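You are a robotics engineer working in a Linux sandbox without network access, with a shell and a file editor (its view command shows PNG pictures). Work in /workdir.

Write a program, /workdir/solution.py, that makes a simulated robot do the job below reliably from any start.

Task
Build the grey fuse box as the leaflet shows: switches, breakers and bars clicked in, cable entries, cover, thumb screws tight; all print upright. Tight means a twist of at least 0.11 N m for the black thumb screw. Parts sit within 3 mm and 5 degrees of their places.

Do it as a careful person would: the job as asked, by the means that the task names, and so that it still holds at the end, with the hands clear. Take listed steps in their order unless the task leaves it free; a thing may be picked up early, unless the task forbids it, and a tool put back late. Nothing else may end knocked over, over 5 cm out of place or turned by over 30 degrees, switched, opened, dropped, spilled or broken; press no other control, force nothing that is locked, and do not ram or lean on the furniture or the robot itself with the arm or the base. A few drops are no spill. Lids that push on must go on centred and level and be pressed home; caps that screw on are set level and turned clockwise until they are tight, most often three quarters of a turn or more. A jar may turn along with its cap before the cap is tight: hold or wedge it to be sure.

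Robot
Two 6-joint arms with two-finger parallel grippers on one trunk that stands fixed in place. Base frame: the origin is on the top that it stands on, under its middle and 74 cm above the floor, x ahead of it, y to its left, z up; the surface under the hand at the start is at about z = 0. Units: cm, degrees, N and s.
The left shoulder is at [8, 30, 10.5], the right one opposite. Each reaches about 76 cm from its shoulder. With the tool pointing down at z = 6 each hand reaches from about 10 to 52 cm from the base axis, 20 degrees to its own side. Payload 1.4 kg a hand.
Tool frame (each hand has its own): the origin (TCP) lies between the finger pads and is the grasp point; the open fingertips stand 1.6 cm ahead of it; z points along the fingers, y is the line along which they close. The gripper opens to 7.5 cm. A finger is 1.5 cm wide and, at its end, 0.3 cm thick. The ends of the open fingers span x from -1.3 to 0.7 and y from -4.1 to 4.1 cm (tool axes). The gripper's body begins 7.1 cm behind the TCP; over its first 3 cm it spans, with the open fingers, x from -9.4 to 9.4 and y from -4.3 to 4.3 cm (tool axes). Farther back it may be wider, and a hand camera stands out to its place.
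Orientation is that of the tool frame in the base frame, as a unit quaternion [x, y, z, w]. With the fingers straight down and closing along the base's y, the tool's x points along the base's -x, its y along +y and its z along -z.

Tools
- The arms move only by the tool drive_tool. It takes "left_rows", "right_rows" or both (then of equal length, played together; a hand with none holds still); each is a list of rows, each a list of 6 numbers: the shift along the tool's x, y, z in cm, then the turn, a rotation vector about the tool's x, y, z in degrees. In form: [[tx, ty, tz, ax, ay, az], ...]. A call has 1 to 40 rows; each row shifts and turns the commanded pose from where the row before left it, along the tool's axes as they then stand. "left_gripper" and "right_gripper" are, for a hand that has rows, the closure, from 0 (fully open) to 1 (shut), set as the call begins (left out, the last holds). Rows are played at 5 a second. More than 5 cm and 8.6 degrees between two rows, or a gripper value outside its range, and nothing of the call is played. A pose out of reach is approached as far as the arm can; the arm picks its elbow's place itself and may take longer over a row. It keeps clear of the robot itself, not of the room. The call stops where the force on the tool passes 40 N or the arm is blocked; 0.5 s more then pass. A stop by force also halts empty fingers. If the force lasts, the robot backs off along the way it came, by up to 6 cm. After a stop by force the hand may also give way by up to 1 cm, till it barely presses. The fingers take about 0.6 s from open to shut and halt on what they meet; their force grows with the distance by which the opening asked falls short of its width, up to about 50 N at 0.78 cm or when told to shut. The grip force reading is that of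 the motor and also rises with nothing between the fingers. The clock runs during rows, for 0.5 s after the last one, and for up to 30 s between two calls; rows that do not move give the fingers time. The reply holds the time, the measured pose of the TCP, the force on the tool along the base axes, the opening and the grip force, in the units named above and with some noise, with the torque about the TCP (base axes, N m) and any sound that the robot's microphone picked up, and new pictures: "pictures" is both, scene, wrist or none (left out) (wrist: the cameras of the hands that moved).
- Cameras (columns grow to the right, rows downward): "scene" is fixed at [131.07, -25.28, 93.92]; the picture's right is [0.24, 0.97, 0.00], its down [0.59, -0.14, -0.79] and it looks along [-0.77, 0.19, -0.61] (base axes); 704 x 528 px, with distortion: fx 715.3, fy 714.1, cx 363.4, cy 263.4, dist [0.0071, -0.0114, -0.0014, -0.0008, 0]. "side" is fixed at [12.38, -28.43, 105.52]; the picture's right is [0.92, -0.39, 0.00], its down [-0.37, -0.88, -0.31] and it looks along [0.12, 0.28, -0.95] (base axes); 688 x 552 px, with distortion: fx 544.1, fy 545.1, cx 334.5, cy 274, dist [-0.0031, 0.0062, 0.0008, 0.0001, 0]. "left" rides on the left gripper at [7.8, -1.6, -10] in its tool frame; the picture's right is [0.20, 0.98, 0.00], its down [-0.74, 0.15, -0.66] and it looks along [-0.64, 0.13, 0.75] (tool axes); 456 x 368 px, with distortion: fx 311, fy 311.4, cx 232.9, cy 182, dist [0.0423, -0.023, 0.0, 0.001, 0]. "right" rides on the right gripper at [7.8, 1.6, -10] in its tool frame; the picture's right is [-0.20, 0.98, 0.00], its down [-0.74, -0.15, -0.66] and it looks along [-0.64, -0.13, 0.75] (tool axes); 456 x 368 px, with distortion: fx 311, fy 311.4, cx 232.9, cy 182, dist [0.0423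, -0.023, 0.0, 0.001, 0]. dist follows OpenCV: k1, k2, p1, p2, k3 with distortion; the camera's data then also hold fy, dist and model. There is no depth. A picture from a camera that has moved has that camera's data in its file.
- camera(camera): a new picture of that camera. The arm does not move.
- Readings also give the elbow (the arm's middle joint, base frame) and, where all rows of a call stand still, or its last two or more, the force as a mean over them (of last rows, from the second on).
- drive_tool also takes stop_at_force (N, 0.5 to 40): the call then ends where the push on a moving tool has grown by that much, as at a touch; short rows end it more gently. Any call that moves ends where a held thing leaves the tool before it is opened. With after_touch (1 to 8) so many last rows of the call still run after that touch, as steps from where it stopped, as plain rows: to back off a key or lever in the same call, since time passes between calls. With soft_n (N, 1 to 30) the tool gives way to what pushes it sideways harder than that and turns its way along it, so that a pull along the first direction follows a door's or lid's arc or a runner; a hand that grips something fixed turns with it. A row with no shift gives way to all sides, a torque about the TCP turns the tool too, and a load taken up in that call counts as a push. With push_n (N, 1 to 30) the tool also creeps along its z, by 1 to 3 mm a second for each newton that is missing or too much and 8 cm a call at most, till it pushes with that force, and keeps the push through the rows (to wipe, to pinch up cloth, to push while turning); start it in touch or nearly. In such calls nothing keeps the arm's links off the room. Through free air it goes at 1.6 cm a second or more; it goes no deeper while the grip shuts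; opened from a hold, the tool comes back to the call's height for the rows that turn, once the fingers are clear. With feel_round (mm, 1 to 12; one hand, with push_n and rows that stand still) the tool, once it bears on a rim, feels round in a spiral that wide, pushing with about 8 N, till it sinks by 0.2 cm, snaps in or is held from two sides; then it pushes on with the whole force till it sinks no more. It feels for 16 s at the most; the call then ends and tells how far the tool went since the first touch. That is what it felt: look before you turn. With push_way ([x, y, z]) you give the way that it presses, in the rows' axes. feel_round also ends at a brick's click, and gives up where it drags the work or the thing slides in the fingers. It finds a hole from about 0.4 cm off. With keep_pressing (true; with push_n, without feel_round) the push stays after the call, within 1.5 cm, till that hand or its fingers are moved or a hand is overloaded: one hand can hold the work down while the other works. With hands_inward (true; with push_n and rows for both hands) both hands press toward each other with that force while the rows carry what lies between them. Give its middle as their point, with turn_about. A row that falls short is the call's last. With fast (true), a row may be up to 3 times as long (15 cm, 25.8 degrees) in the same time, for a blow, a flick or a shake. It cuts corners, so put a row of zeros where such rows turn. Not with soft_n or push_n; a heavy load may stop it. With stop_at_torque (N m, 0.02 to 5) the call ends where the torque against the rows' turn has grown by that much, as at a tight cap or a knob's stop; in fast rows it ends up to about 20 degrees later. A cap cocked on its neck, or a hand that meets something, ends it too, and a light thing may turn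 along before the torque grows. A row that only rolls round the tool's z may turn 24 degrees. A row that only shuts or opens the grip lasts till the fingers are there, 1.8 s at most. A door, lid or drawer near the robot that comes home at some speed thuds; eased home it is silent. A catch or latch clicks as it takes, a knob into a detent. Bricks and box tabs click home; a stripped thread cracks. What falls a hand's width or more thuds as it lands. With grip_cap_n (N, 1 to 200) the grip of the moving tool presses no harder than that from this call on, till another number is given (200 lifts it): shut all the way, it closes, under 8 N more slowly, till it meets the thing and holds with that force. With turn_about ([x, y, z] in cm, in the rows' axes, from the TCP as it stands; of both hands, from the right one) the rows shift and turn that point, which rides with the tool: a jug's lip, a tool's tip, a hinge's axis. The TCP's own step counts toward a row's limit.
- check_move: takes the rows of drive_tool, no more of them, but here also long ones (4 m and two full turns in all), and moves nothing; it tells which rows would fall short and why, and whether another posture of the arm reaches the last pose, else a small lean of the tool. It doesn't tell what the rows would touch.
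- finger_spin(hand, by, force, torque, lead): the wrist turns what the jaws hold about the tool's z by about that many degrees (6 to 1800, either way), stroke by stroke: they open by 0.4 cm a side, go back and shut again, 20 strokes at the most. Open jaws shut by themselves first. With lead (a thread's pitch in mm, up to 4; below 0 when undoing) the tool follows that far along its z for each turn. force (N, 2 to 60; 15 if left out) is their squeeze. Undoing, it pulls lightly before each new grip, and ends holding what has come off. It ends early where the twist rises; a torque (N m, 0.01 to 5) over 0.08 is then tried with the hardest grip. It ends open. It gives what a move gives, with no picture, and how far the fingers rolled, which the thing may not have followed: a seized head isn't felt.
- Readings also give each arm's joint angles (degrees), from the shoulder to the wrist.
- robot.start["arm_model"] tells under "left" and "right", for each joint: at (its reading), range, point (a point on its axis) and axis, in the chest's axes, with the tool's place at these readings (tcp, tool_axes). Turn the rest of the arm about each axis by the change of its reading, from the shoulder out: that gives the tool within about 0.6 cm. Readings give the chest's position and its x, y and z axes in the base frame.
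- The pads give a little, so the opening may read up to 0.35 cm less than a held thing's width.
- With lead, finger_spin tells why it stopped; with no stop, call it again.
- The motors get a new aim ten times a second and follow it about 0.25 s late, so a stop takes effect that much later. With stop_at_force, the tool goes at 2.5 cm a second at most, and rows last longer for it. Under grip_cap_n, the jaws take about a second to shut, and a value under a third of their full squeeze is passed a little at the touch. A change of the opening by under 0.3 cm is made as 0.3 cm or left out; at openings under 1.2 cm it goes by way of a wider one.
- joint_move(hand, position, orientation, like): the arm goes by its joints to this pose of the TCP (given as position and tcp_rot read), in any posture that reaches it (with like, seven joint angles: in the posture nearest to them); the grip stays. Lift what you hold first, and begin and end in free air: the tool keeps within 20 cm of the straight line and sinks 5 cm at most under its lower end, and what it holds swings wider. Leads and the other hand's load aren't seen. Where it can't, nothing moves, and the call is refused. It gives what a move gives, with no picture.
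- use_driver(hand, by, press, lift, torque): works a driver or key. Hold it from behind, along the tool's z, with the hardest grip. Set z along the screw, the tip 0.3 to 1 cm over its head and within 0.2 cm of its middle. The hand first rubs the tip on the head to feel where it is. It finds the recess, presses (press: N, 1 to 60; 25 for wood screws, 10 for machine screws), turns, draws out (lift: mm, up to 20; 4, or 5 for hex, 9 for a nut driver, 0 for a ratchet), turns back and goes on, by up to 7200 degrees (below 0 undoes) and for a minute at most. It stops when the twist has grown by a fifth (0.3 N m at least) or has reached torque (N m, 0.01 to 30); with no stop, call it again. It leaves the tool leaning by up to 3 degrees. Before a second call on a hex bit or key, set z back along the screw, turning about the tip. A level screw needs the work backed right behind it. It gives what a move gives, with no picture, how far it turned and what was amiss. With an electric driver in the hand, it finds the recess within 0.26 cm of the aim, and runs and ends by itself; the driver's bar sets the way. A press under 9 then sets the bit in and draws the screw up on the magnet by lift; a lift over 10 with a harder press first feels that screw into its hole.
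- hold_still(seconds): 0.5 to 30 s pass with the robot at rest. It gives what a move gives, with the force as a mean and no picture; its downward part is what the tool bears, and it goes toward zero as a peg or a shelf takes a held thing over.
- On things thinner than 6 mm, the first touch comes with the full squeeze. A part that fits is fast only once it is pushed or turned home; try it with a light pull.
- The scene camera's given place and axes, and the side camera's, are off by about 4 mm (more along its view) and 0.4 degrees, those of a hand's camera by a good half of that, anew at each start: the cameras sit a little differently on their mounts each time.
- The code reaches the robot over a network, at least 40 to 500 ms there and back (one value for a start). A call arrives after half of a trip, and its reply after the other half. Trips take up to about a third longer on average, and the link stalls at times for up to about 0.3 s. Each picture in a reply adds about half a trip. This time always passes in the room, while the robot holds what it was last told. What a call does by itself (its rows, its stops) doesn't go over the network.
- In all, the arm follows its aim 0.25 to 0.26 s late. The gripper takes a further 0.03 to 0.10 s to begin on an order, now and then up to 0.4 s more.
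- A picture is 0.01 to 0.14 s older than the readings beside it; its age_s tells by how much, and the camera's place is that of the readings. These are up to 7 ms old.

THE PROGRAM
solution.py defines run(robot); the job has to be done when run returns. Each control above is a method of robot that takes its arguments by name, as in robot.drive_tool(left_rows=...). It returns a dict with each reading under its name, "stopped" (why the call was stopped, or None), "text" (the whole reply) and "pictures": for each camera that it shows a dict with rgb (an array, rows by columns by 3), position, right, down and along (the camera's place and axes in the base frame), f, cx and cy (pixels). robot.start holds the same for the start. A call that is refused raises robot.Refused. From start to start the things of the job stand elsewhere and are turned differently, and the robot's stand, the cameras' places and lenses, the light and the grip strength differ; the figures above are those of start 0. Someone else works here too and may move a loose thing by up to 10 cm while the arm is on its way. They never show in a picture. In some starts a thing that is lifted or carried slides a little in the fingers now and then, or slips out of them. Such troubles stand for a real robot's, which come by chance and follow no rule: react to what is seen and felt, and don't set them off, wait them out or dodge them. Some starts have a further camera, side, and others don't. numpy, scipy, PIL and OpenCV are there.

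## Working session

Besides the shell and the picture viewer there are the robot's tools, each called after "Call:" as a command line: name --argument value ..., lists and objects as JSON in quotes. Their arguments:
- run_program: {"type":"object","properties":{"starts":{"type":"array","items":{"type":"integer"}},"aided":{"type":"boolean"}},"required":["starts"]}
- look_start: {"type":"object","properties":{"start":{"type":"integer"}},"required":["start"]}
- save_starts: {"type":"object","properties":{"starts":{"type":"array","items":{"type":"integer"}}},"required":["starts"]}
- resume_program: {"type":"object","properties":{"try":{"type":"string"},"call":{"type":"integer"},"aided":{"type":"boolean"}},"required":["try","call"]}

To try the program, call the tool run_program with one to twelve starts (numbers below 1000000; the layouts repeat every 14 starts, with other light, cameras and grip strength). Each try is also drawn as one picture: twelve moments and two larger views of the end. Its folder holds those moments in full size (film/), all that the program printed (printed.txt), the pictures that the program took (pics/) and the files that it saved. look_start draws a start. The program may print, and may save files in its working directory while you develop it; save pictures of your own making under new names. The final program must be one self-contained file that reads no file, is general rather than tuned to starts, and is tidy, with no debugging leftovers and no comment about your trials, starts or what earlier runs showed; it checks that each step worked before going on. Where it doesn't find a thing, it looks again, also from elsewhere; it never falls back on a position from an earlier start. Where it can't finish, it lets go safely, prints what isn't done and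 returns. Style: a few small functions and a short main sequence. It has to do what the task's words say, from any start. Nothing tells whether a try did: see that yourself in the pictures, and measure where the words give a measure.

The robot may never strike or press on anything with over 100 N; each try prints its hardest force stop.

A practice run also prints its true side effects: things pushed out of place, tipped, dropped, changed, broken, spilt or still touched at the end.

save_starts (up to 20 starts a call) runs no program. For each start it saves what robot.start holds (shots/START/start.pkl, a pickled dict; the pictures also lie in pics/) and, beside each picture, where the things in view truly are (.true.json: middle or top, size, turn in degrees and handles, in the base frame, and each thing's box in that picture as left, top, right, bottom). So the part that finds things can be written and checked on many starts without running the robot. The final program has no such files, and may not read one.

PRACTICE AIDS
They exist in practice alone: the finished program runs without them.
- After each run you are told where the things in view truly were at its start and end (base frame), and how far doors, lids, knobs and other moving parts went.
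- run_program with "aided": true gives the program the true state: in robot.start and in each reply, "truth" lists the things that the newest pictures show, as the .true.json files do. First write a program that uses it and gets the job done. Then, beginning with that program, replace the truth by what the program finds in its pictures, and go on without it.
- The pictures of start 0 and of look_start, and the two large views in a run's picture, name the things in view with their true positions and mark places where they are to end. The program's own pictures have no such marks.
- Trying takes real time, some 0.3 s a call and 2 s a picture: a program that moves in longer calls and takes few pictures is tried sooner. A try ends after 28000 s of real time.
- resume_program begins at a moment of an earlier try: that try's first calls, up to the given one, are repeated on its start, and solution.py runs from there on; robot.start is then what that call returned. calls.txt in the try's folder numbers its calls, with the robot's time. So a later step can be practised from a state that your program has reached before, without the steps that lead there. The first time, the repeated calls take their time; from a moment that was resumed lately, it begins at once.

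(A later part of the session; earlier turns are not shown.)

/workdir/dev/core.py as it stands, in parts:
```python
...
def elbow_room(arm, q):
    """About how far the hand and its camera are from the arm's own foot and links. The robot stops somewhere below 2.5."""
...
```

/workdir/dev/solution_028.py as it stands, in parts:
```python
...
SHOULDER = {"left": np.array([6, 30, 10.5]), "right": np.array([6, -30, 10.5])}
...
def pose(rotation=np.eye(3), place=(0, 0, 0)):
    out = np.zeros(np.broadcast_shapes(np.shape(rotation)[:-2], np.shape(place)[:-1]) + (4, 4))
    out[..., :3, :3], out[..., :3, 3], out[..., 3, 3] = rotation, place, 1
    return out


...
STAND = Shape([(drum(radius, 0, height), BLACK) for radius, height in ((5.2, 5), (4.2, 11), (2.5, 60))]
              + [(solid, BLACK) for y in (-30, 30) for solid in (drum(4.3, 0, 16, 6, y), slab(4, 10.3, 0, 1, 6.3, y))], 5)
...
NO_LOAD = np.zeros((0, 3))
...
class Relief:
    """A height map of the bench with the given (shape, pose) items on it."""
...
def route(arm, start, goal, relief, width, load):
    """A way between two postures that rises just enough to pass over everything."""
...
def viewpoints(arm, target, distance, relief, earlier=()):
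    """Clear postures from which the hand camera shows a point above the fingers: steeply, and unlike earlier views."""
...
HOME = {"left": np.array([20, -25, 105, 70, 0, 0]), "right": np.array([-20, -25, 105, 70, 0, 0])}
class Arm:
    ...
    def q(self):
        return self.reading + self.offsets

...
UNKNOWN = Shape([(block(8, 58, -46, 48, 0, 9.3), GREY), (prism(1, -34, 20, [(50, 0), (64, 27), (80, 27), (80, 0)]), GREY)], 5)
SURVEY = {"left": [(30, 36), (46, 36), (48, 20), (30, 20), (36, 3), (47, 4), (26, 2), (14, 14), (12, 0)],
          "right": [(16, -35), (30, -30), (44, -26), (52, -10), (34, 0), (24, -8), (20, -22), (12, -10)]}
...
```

```bash
cd /workdir; cat > dev/t.py <<'E'
from rig import *
rel=Relief([(UNKNOWN,pose()),(STAND,pose())])
import solution_028 as old
for side in SHOULDER:
    a=NS(side=side,shoulder=SHOULDER[side],offsets=np.zeros(6),q=HOME[side].astype(float),may_take=lambda p:True)
    y=-1.6 if side=='left' else 1.6
    a.mount=pose(Rotation.from_matrix(np.transpose([(-.2*y/1.6,.98,0),(-.74,-.15*y/1.6,-.66),(-.64,-.13*y/1.6,.75)])).as_matrix(),(7.8,y,-10))
    for spot in SURVEY[side]:
        t=np.r_[spot,2.]; q=next(viewpoints(a,t,31,rel)); q0=next(old.viewpoints(a,t,31,rel)); w=route(a,a.q,q,rel,7.5,NO_LOAD); a.q=q
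        print(side,spot,q.round(),round(float(elbow_room(a,q)),1),'same' if np.abs(q-q0).max()<.1 else q0.round(),len(w),round(float(elbow_room(a,w).min()),1))
E
dev/py dev/t.py
```

```text
left (30, 36) [  46.  -30.  118.   78.   25. -109.] 8.5 same 18 7.7
left (46, 36) [  22.    9.   84.   72.   18. -111.] 8.7 same 6 8.5
left (48, 20) [  -1.   15.   77.   73.   18. -112.] 8.7 same 5 8.7
left (30, 20) [   7.  -28.  117.   76.   24. -111.] 8.5 same 5 8.5
left (36, 3) [ -28.    8.   84.   72.   18. -111.] 8.7 same 7 8.5
left (47, 4) [ -21.   28.   58.   78.   18. -114.] 8.7 same 3 8.7
left (26, 2) [ -38.   -4.   97.   73.   19. -108.] 8.7 same 6 8.7
left (14, 14) [-20. -35. 128.  83.  23. -95.] 4.8 same 5 4.8
left (12, 0) [ -59.  -11.  104.   75.   20. -105.] 8.7 same 5 7.1
right (16, -35) [-58. -26. 120.  83. -19.  46.] 6.4 same 12 6.4
right (30, -30) [-34. -31. 118.  79. -25. 107.] 8.4 same 5 7.1
right (44, -26) [ -9.   4.  90.  72. -18. 110.] 8.7 same 5 8.5
right (52, -10) [ 13.  32.  52.  80. -17. 100.] 8.7 same 5 8.7
right (34, 0) [ 33.  10.  83.  73. -18. 111.] 8.7 same 5 8.7
right (24, -8) [ 29. -15. 107.  77. -20. 103.] 8.7 same 4 8.7
right (20, -22) [-11. -38. 117.  82. -15.  97.] 8.7 same 5 8.7
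right (12, -10) [ 31. -38. 132.  77. -27.  98.] 5.4 same 6 5.4
```

Call:
run_program --starts '[404,405,406,407]'

```text
start 404: the program ran to its end; ended at 2011 s after 1700 calls; force stops 0; side effects: none; picture: runs/038_start404/film.png
truly, at the start (base frame, cm): black cable entry middle [18.5, -2.5, 1.4], turned -158.0 degrees; black cable entry middle [20.4, -9.8, 2.1], turned 3.0 degrees; white fuse box cover middle [39.5, -26.0, 3.3], turned -90.0 degrees; red main switch middle [51.2, 33.6, 2.8], turned 0.0 degrees; black trip switch middle [41.5, 16.6, 5.0], turned -90.0 degrees; blue circuit breaker middle [28.5, 15.6, 5.0], turned -90.0 degrees; blue circuit breaker middle [28.5, 25.2, 5.0], turned -90.0 degrees; blue circuit breaker middle [28.5, 30.0, 5.0], turned -90.0 degrees; yellow circuit breaker middle [28.5, 20.4, 5.0], turned -90.0 degrees; yellow circuit breaker middle [28.5, 34.8, 5.0], turned -90.0 degrees; blue neutral bar middle [37.6, 32.5, 1.9], turned 8.0 degrees; green earth bar middle [38.1, 37.9, 1.9], turned 163.0 degrees; black thumb screw middle [20.1, -18.6, 1.3], turned -140.0 degrees; black thumb screw middle [25.3, -16.9, 2.5], turned 111.0 degrees; grey fuse box middle [36.0, 0.0, 4.2], turned -90.0 degrees; fuse box kit board middle [36.0, 0.0, 1.5], turned -90.0 degrees
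truly, at the end (base frame, cm): black cable entry middle [26.6, 3.9, 3.4], turned 91.0 degrees; black cable entry middle [26.6, -4.1, 3.4], turned -90.0 degrees; white fuse box cover middle [36.0, 0.1, 6.9], turned -90.0 degrees; red main switch middle [35.9, 6.3, 5.7], turned -90.0 degrees; black trip switch middle [35.9, 2.7, 5.7], turned -90.0 degrees; blue circuit breaker middle [36.0, -1.8, 5.7], turned -90.0 degrees; blue circuit breaker middle [36.0, 0.0, 5.7], turned -90.0 degrees; blue circuit breaker middle [36.0, -3.6, 5.7], turned -90.0 degrees; yellow circuit breaker middle [36.0, -5.4, 5.7], turned -90.0 degrees; yellow circuit breaker middle [36.0, -7.2, 5.7], turned -90.0 degrees; blue neutral bar middle [42.6, 5.8, 2.9], turned 90.0 degrees; green earth bar middle [42.7, -2.8, 2.9], turned 90.0 degrees; black thumb screw middle [43.0, -9.5, 7.5], turned -11.0 degrees; black thumb screw middle [28.9, 9.5, 7.5], turned -97.0 degrees; fuse box kit board middle [36.0, 0.0, 1.5], turned -90.0 degrees; grey fuse box middle [36.0, 0.0, 4.2], turned -90.0 degrees
Done: switch mounted
Done: switch mounted
Done: breaker mounted
Done: breaker mounted
Done: breaker mounted
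Done: breaker mounted
Done: breaker mounted
Done: neutral bar mounted
Done: earth bar mounted
Done: cable entry mounted
Done: cable entry mounted
Done: cover mounted
Done: thumb screw mounted
Trouble: the fingers met something beside the thumb screw
Done: thumb screw mounted
Done: thumb screw tight
Done: thumb screw tight

start 405: the program ran to its end; ended at 1946 s after 1990 calls; force stops 0; side effects: none; picture: runs/038_start405/film.png
truly, at the start (base frame, cm): black cable entry middle [15.6, 13.8, 2.1], turned -25.0 degrees; black cable entry middle [14.1, -1.3, 1.4], turned 138.0 degrees; white fuse box cover middle [34.5, -21.0, 3.3], turned -90.0 degrees; red main switch middle [34.4, 26.8, 3.0], turned 1.0 degrees; black trip switch middle [45.8, 8.2, 2.8], turned 0.0 degrees; blue circuit breaker middle [23.5, 20.6, 5.0], turned -90.0 degrees; blue circuit breaker middle [23.5, 30.2, 5.0], turned -90.0 degrees; blue circuit breaker middle [23.5, 35.0, 5.0], turned -90.0 degrees; yellow circuit breaker middle [23.5, 25.4, 5.0], turned -90.0 degrees; yellow circuit breaker middle [23.5, 39.8, 5.0], turned -90.0 degrees; blue neutral bar middle [36.5, 34.6, 2.5], turned 0.0 degrees; green earth bar middle [42.8, 41.5, 1.9], turned 51.0 degrees; black thumb screw middle [6.2, 12.5, 1.3], turned 125.0 degrees; black thumb screw middle [14.6, -6.8, 1.3], turned 0.0 degrees; grey fuse box middle [31.0, 5.0, 4.2], turned -90.0 degrees; fuse box kit board middle [31.0, 5.0, 1.5], turned -90.0 degrees
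truly, at the end (base frame, cm): black cable entry middle [21.7, 9.0, 3.4], turned -90.0 degrees; black cable entry middle [21.7, 1.0, 3.4], turned 90.0 degrees; white fuse box cover middle [31.1, 5.1, 6.9], turned -90.0 degrees; red main switch middle [31.0, 11.3, 5.7], turned -90.0 degrees; black trip switch middle [31.0, 7.7, 5.7], turned -90.0 degrees; blue circuit breaker middle [31.0, 5.0, 5.8], turned -90.0 degrees; blue circuit breaker middle [31.0, 1.4, 5.7], turned -90.0 degrees; blue circuit breaker middle [31.0, 3.2, 5.7], turned -90.0 degrees; yellow circuit breaker middle [31.0, -0.4, 5.7], turned -90.0 degrees; yellow circuit breaker middle [31.0, -2.2, 5.7], turned -90.0 degrees; blue neutral bar middle [37.7, 10.8, 2.9], turned -90.0 degrees; green earth bar middle [37.7, 2.2, 2.9], turned -89.0 degrees; black thumb screw middle [24.0, 14.5, 7.5], turned 110.0 degrees; black thumb screw middle [38.0, -4.5, 7.5], turned 66.0 degrees; grey fuse box middle [31.0, 5.0, 4.2], turned -90.0 degrees; fuse box kit board middle [31.0, 5.0, 1.5], turned -90.0 degrees
Trouble: a part slipped from the fingers
Trouble: a part slipped from the fingers
Done: switch mounted
Done: switch mounted
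Done: breaker mounted
Done: breaker mounted
Done: breaker mounted
Done: breaker mounted
Trouble: the breaker does not go in
Done: breaker mounted
Done: neutral bar mounted
Trouble: the fingers met something beside the earth bar
Done: earth bar mounted
Done: cable entry mounted
Done: cable entry mounted
Done: cover mounted
Done: thumb screw mounted
Done: thumb screw mounted
Done: thumb screw tight
Done: thumb screw tight

start 406: the program ran to its end; ended at 3559 s after 3538 calls; force stops 1, the hardest at 44 N; side effects: none; picture: runs/038_start406/film.png
truly, at the start (base frame, cm): black cable entry middle [23.1, 1.9, 2.6], turned -69.0 degrees; black cable entry middle [15.4, -36.7, 1.4], turned -146.0 degrees; white fuse box cover middle [39.5, -26.0, 3.3], turned -90.0 degrees; red main switch middle [41.5, 23.6, 5.0], turned -90.0 degrees; black trip switch middle [51.7, 19.1, 2.6], turned 0.0 degrees; blue circuit breaker middle [28.5, 15.6, 5.0], turned -90.0 degrees; blue circuit breaker middle [28.5, 25.2, 5.0], turned -90.0 degrees; blue circuit breaker middle [28.5, 30.0, 5.0], turned -90.0 degrees; yellow circuit breaker middle [28.5, 20.4, 5.0], turned -90.0 degrees; yellow circuit breaker middle [28.5, 34.8, 5.0], turned -90.0 degrees; blue neutral bar middle [41.5, 29.6, 2.5], turned 0.0 degrees; green earth bar middle [41.0, 36.2, 1.9], turned -169.0 degrees; black thumb screw middle [6.9, 2.1, 1.3], turned 126.0 degrees; black thumb screw middle [20.3, -18.5, 1.9], turned -6.0 degrees; grey fuse box middle [36.0, 0.0, 4.2], turned -90.0 degrees; fuse box kit board middle [36.0, 0.0, 1.5], turned -90.0 degrees
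truly, at the end (base frame, cm): black cable entry middle [26.7, 4.2, 3.4], turned -90.0 degrees; black cable entry middle [26.7, -4.0, 3.4], turned -90.0 degrees; white fuse box cover middle [36.0, 0.1, 6.9], turned -91.0 degrees; red main switch middle [36.1, 6.3, 5.7], turned -91.0 degrees; black trip switch middle [36.0, 2.7, 5.7], turned -90.0 degrees; blue circuit breaker middle [36.0, 0.0, 5.7], turned -90.0 degrees; blue circuit breaker middle [36.0, -1.8, 5.7], turned -90.0 degrees; blue circuit breaker middle [36.0, -3.6, 5.7], turned -90.0 degrees; yellow circuit breaker middle [36.0, -5.4, 5.7], turned -90.0 degrees; yellow circuit breaker middle [36.0, -7.2, 5.7], turned -90.0 degrees; blue neutral bar middle [42.8, 5.8, 2.9], turned -91.0 degrees; green earth bar middle [42.7, -2.8, 2.9], turned -90.0 degrees; black thumb screw middle [43.0, -9.5, 7.5], turned 111.0 degrees; black thumb screw middle [29.1, 9.6, 7.5], turned -141.0 degrees; grey fuse box middle [36.0, 0.0, 4.2], turned -90.0 degrees; fuse box kit board middle [36.0, 0.0, 1.5], turned -90.0 degrees
Done: switch mounted
Done: switch mounted
Done: breaker mounted
Done: breaker mounted
Done: breaker mounted
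Done: breaker mounted
Done: breaker mounted
Trouble: the neutral bar does not go in
Done: neutral bar mounted
Trouble: the fuse box is not where it was
Trouble: no way to take the earth bar to its place
Trouble: the earth bar is not rightly in the fingers
Trouble: the earth bar is not rightly in the fingers
Trouble: the earth bar is not rightly in the fingers
Trouble: the earth bar is not rightly in the fingers
Trouble: the earth bar is not rightly in the fingers
Trouble: the earth bar is not rightly in the fingers
Trouble: the earth bar is not rightly in the fingers
Trouble: the earth bar is not rightly in the fingers
Done: earth bar mounted
Done: cable entry mounted
Done: cable entry mounted
Done: cover mounted
Trouble: the hand is too near the robot's body
Done: thumb screw mounted
Done: thumb screw mounted
Done: thumb screw tight
Done: thumb screw tight

start 407: the program ran to its end; ended at 1990 s after 1850 calls; force stops 1, the hardest at 47 N; side effects: none; picture: runs/038_start407/film.png
truly, at the start (base frame, cm): black cable entry middle [22.5, -6.0, 2.6], turned -13.0 degrees; black cable entry middle [16.6, -5.3, 1.4], turned 131.0 degrees; white fuse box cover middle [39.5, -26.0, 3.3], turned -90.0 degrees; red main switch middle [41.5, 23.6, 5.0], turned -90.0 degrees; black trip switch middle [41.5, 16.6, 5.0], turned -90.0 degrees; blue circuit breaker middle [28.5, 15.6, 5.0], turned -90.0 degrees; blue circuit breaker middle [28.5, 25.2, 5.0], turned -90.0 degrees; blue circuit breaker middle [28.5, 30.0, 5.0], turned -90.0 degrees; yellow circuit breaker middle [28.5, 20.4, 5.0], turned -90.0 degrees; yellow circuit breaker middle [28.5, 34.8, 5.0], turned -90.0 degrees; blue neutral bar middle [49.7, 24.1, 1.9], turned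 -125.0 degrees; green earth bar middle [49.9, 33.3, 1.9], turned 3.0 degrees; black thumb screw middle [13.6, -12.1, 1.3], turned 14.0 degrees; black thumb screw middle [20.5, -24.2, 1.9], turned 28.0 degrees; grey fuse box middle [36.0, 0.0, 4.2], turned -90.0 degrees; fuse box kit board middle [36.0, 0.0, 1.5], turned -90.0 degrees
truly, at the end (base frame, cm): black cable entry middle [26.6, 4.0, 3.4], turned -90.0 degrees; black cable entry middle [26.7, -4.1, 3.4], turned 90.0 degrees; white fuse box cover middle [36.1, -0.1, 6.9], turned -90.0 degrees; red main switch middle [36.0, 6.3, 5.7], turned -90.0 degrees; black trip switch middle [36.0, 2.7, 5.7], turned -90.0 degrees; blue circuit breaker middle [36.0, 0.0, 5.7], turned -90.0 degrees; blue circuit breaker middle [36.0, -1.8, 5.7], turned -90.0 degrees; blue circuit breaker middle [36.0, -3.6, 5.7], turned -90.0 degrees; yellow circuit breaker middle [36.0, -5.4, 5.7], turned -90.0 degrees; yellow circuit breaker middle [36.0, -7.2, 5.7], turned -90.0 degrees; blue neutral bar middle [42.7, 5.8, 2.9], turned -90.0 degrees; green earth bar middle [42.7, -2.8, 2.9], turned 90.0 degrees; black thumb screw middle [29.0, 9.5, 7.5], turned 162.0 degrees; black thumb screw middle [43.0, -9.5, 7.5], turned 162.0 degrees; fuse box kit board middle [36.0, 0.0, 1.5], turned -90.0 degrees; grey fuse box middle [36.0, 0.0, 4.2], turned -90.0 degrees
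truly, parts that move: white mailer tuck flap turns from 90 (shut) to 0 (open) degrees: -0 at the start, -0 to -0 on the way, -0 at the end
Done: switch mounted
Done: switch mounted
Done: breaker mounted
Done: breaker mounted
Done: breaker mounted
Done: breaker mounted
Trouble: a part slipped from the fingers
Done: breaker mounted
Done: neutral bar mounted
Done: earth bar mounted
Done: cable entry mounted
Done: cable entry mounted
Done: cover mounted
Done: thumb screw mounted
Trouble: the fingers met something beside the thumb screw
Trouble: the screw does not lie in the fingers as it seemed
Done: thumb screw mounted
Done: thumb screw tight
Done: thumb screw tight
```

```bash
cd /workdir; cat dev/pp.py; ls runs/038_start406/pics | grep png | wc -l; awk '$4=="camera"{printf "%s:%d ",$1,$2}' runs/038_start406/calls.txt | tr ' ' '\n' | awk -F: '$2>800 && $2<2500' | awk 'NR%6==0' | tr '\n' ' '
```

```text
"""pp.py run_start n1 n2 ... | a:b:step : montage of program pictures"""
import sys,glob,cv2,numpy as np,os
d='/workdir/runs/'+sys.argv[1].replace('_','_start')+'/pics/'; F={}
for f in glob.glob(d+'*.png'):
    if 'left' in f or 'right' in f: F[int(os.path.basename(f).split('_')[0])]=f
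ns=[]
for a in sys.argv[2:]:
    if ':' in a: x=list(map(int,a.split(':')))+[1]; ns+=[n for n in sorted(F) if x[0]<=n<=x[1]][::x[2]]
    else: ns.append(int(a))
S=float(os.environ.get('S',.56)); C=int(os.environ.get('C',5)); ims=[]
for n in ns:
    im=cv2.resize(cv2.imread(F[n]),None,fx=S,fy=S,interpolation=cv2.INTER_AREA if S<1 else cv2.INTER_CUBIC); im=np.uint8(255*(im/255)**float(os.environ.get('G',.8))); cv2.putText(im,'%d%s'%(n,F[n].split('_')[-1][0]),(3,14),0,.5,(0,255,255),1); ims.append(im)
ims+=[0*ims[0]]*(-len(ims)%C)
cv2.imwrite('/workdir/v/m.png',np.vstack([np.hstack(ims[i:i+C]) for i in range(0,len(ims),C)])); print(len(ns))
321
726:884 820:944 853:997 1140:1124 1191:1174 1266:1236 1360:1307 1530:1392 1658:1468 1728:1538 1843:1616 1908:1681 2021:1754 2084:1813 2102:1844 2156:1890 2272:1965 2353:2024 2465:2102 2503:2157 2532:2206 2564:2255 2828:2375 2859:2412 2888:2454 
```

View /workdir/runs/038_start406/film.png

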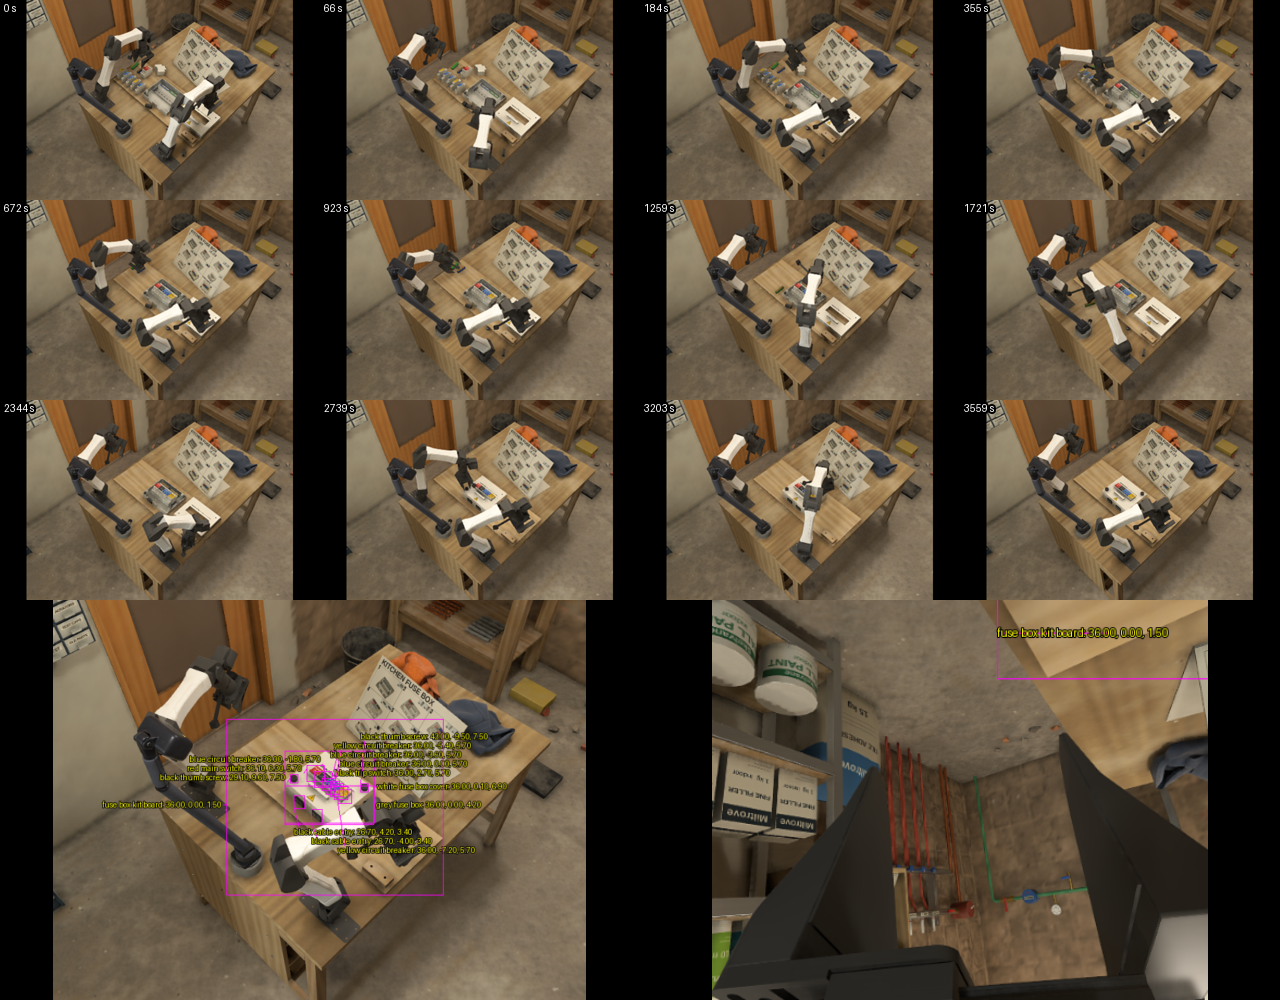

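```bash
cd /workdir; S=.5 C=6 dev/py dev/pp.py 038_406 800:1700
```

```text
43
```

View /workdir/v/m.png

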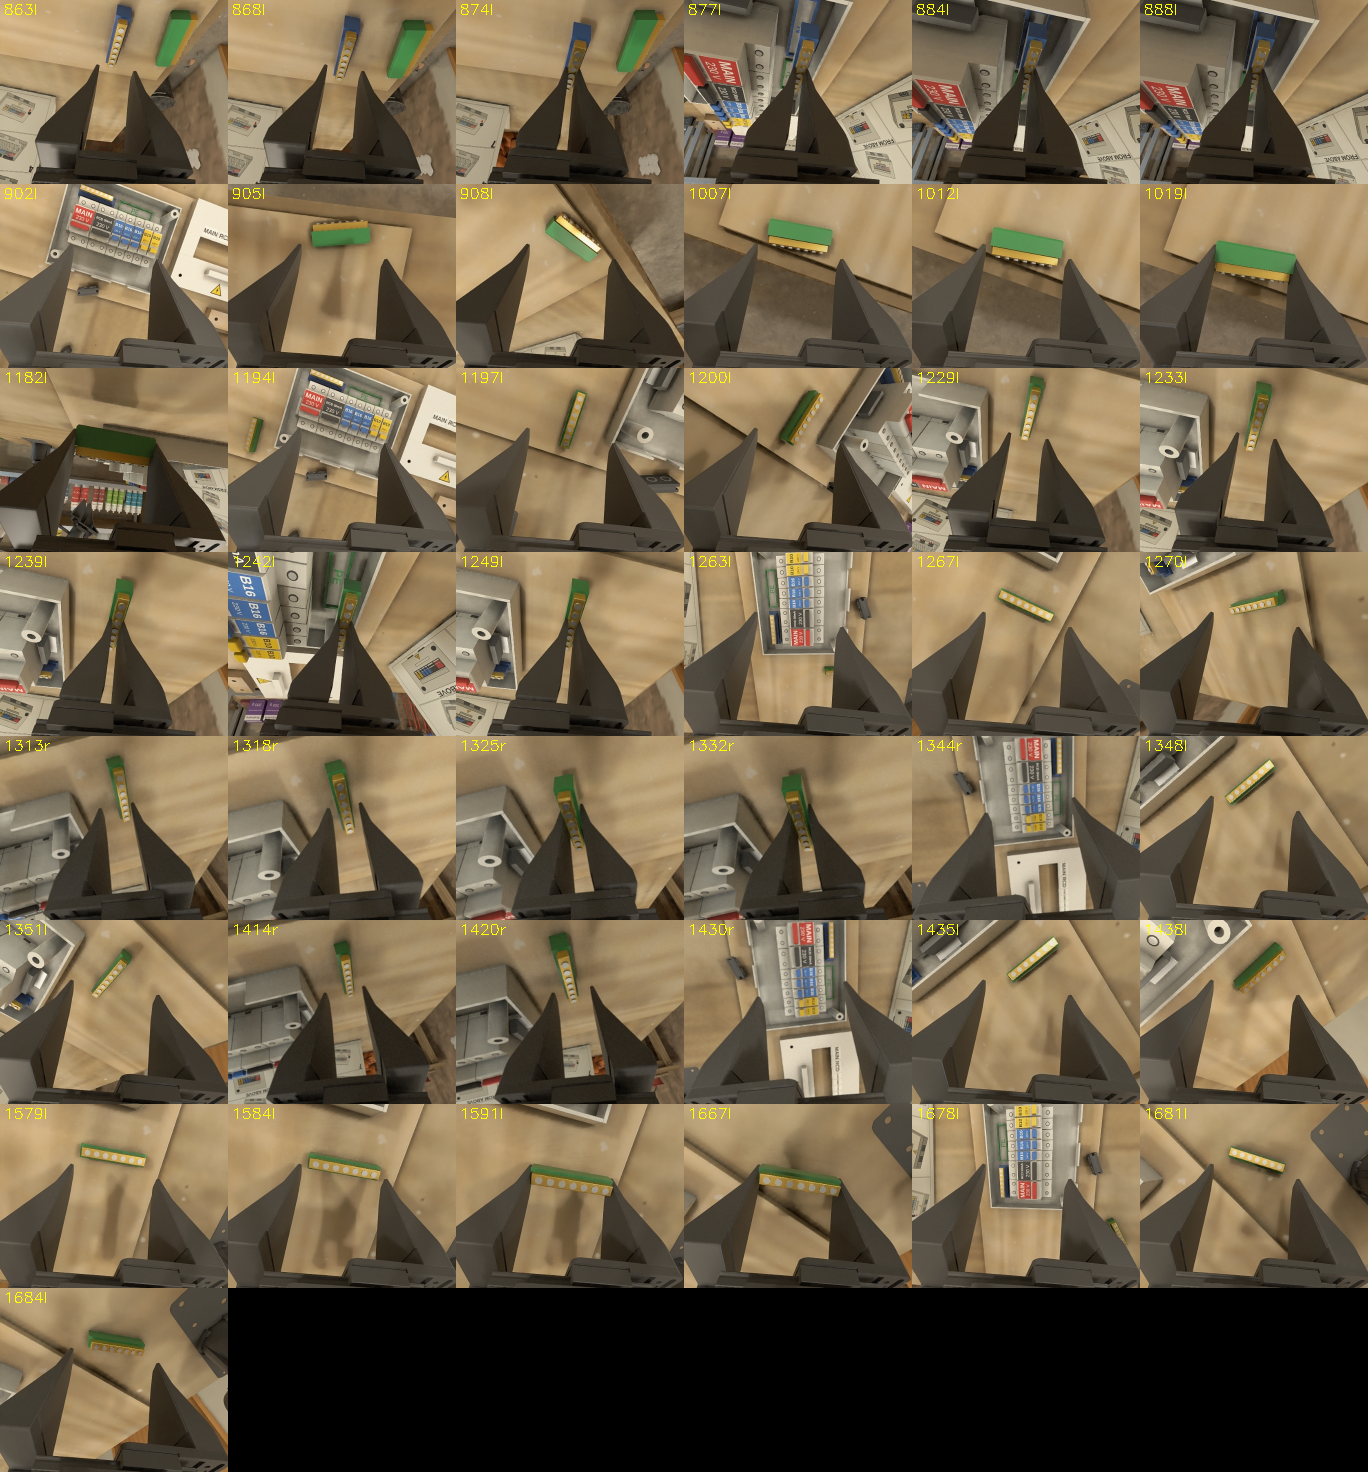

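```bash
cd /workdir; S=.45 C=7 dev/py dev/pp.py 038_406 1700:2560
```

```text
67
```

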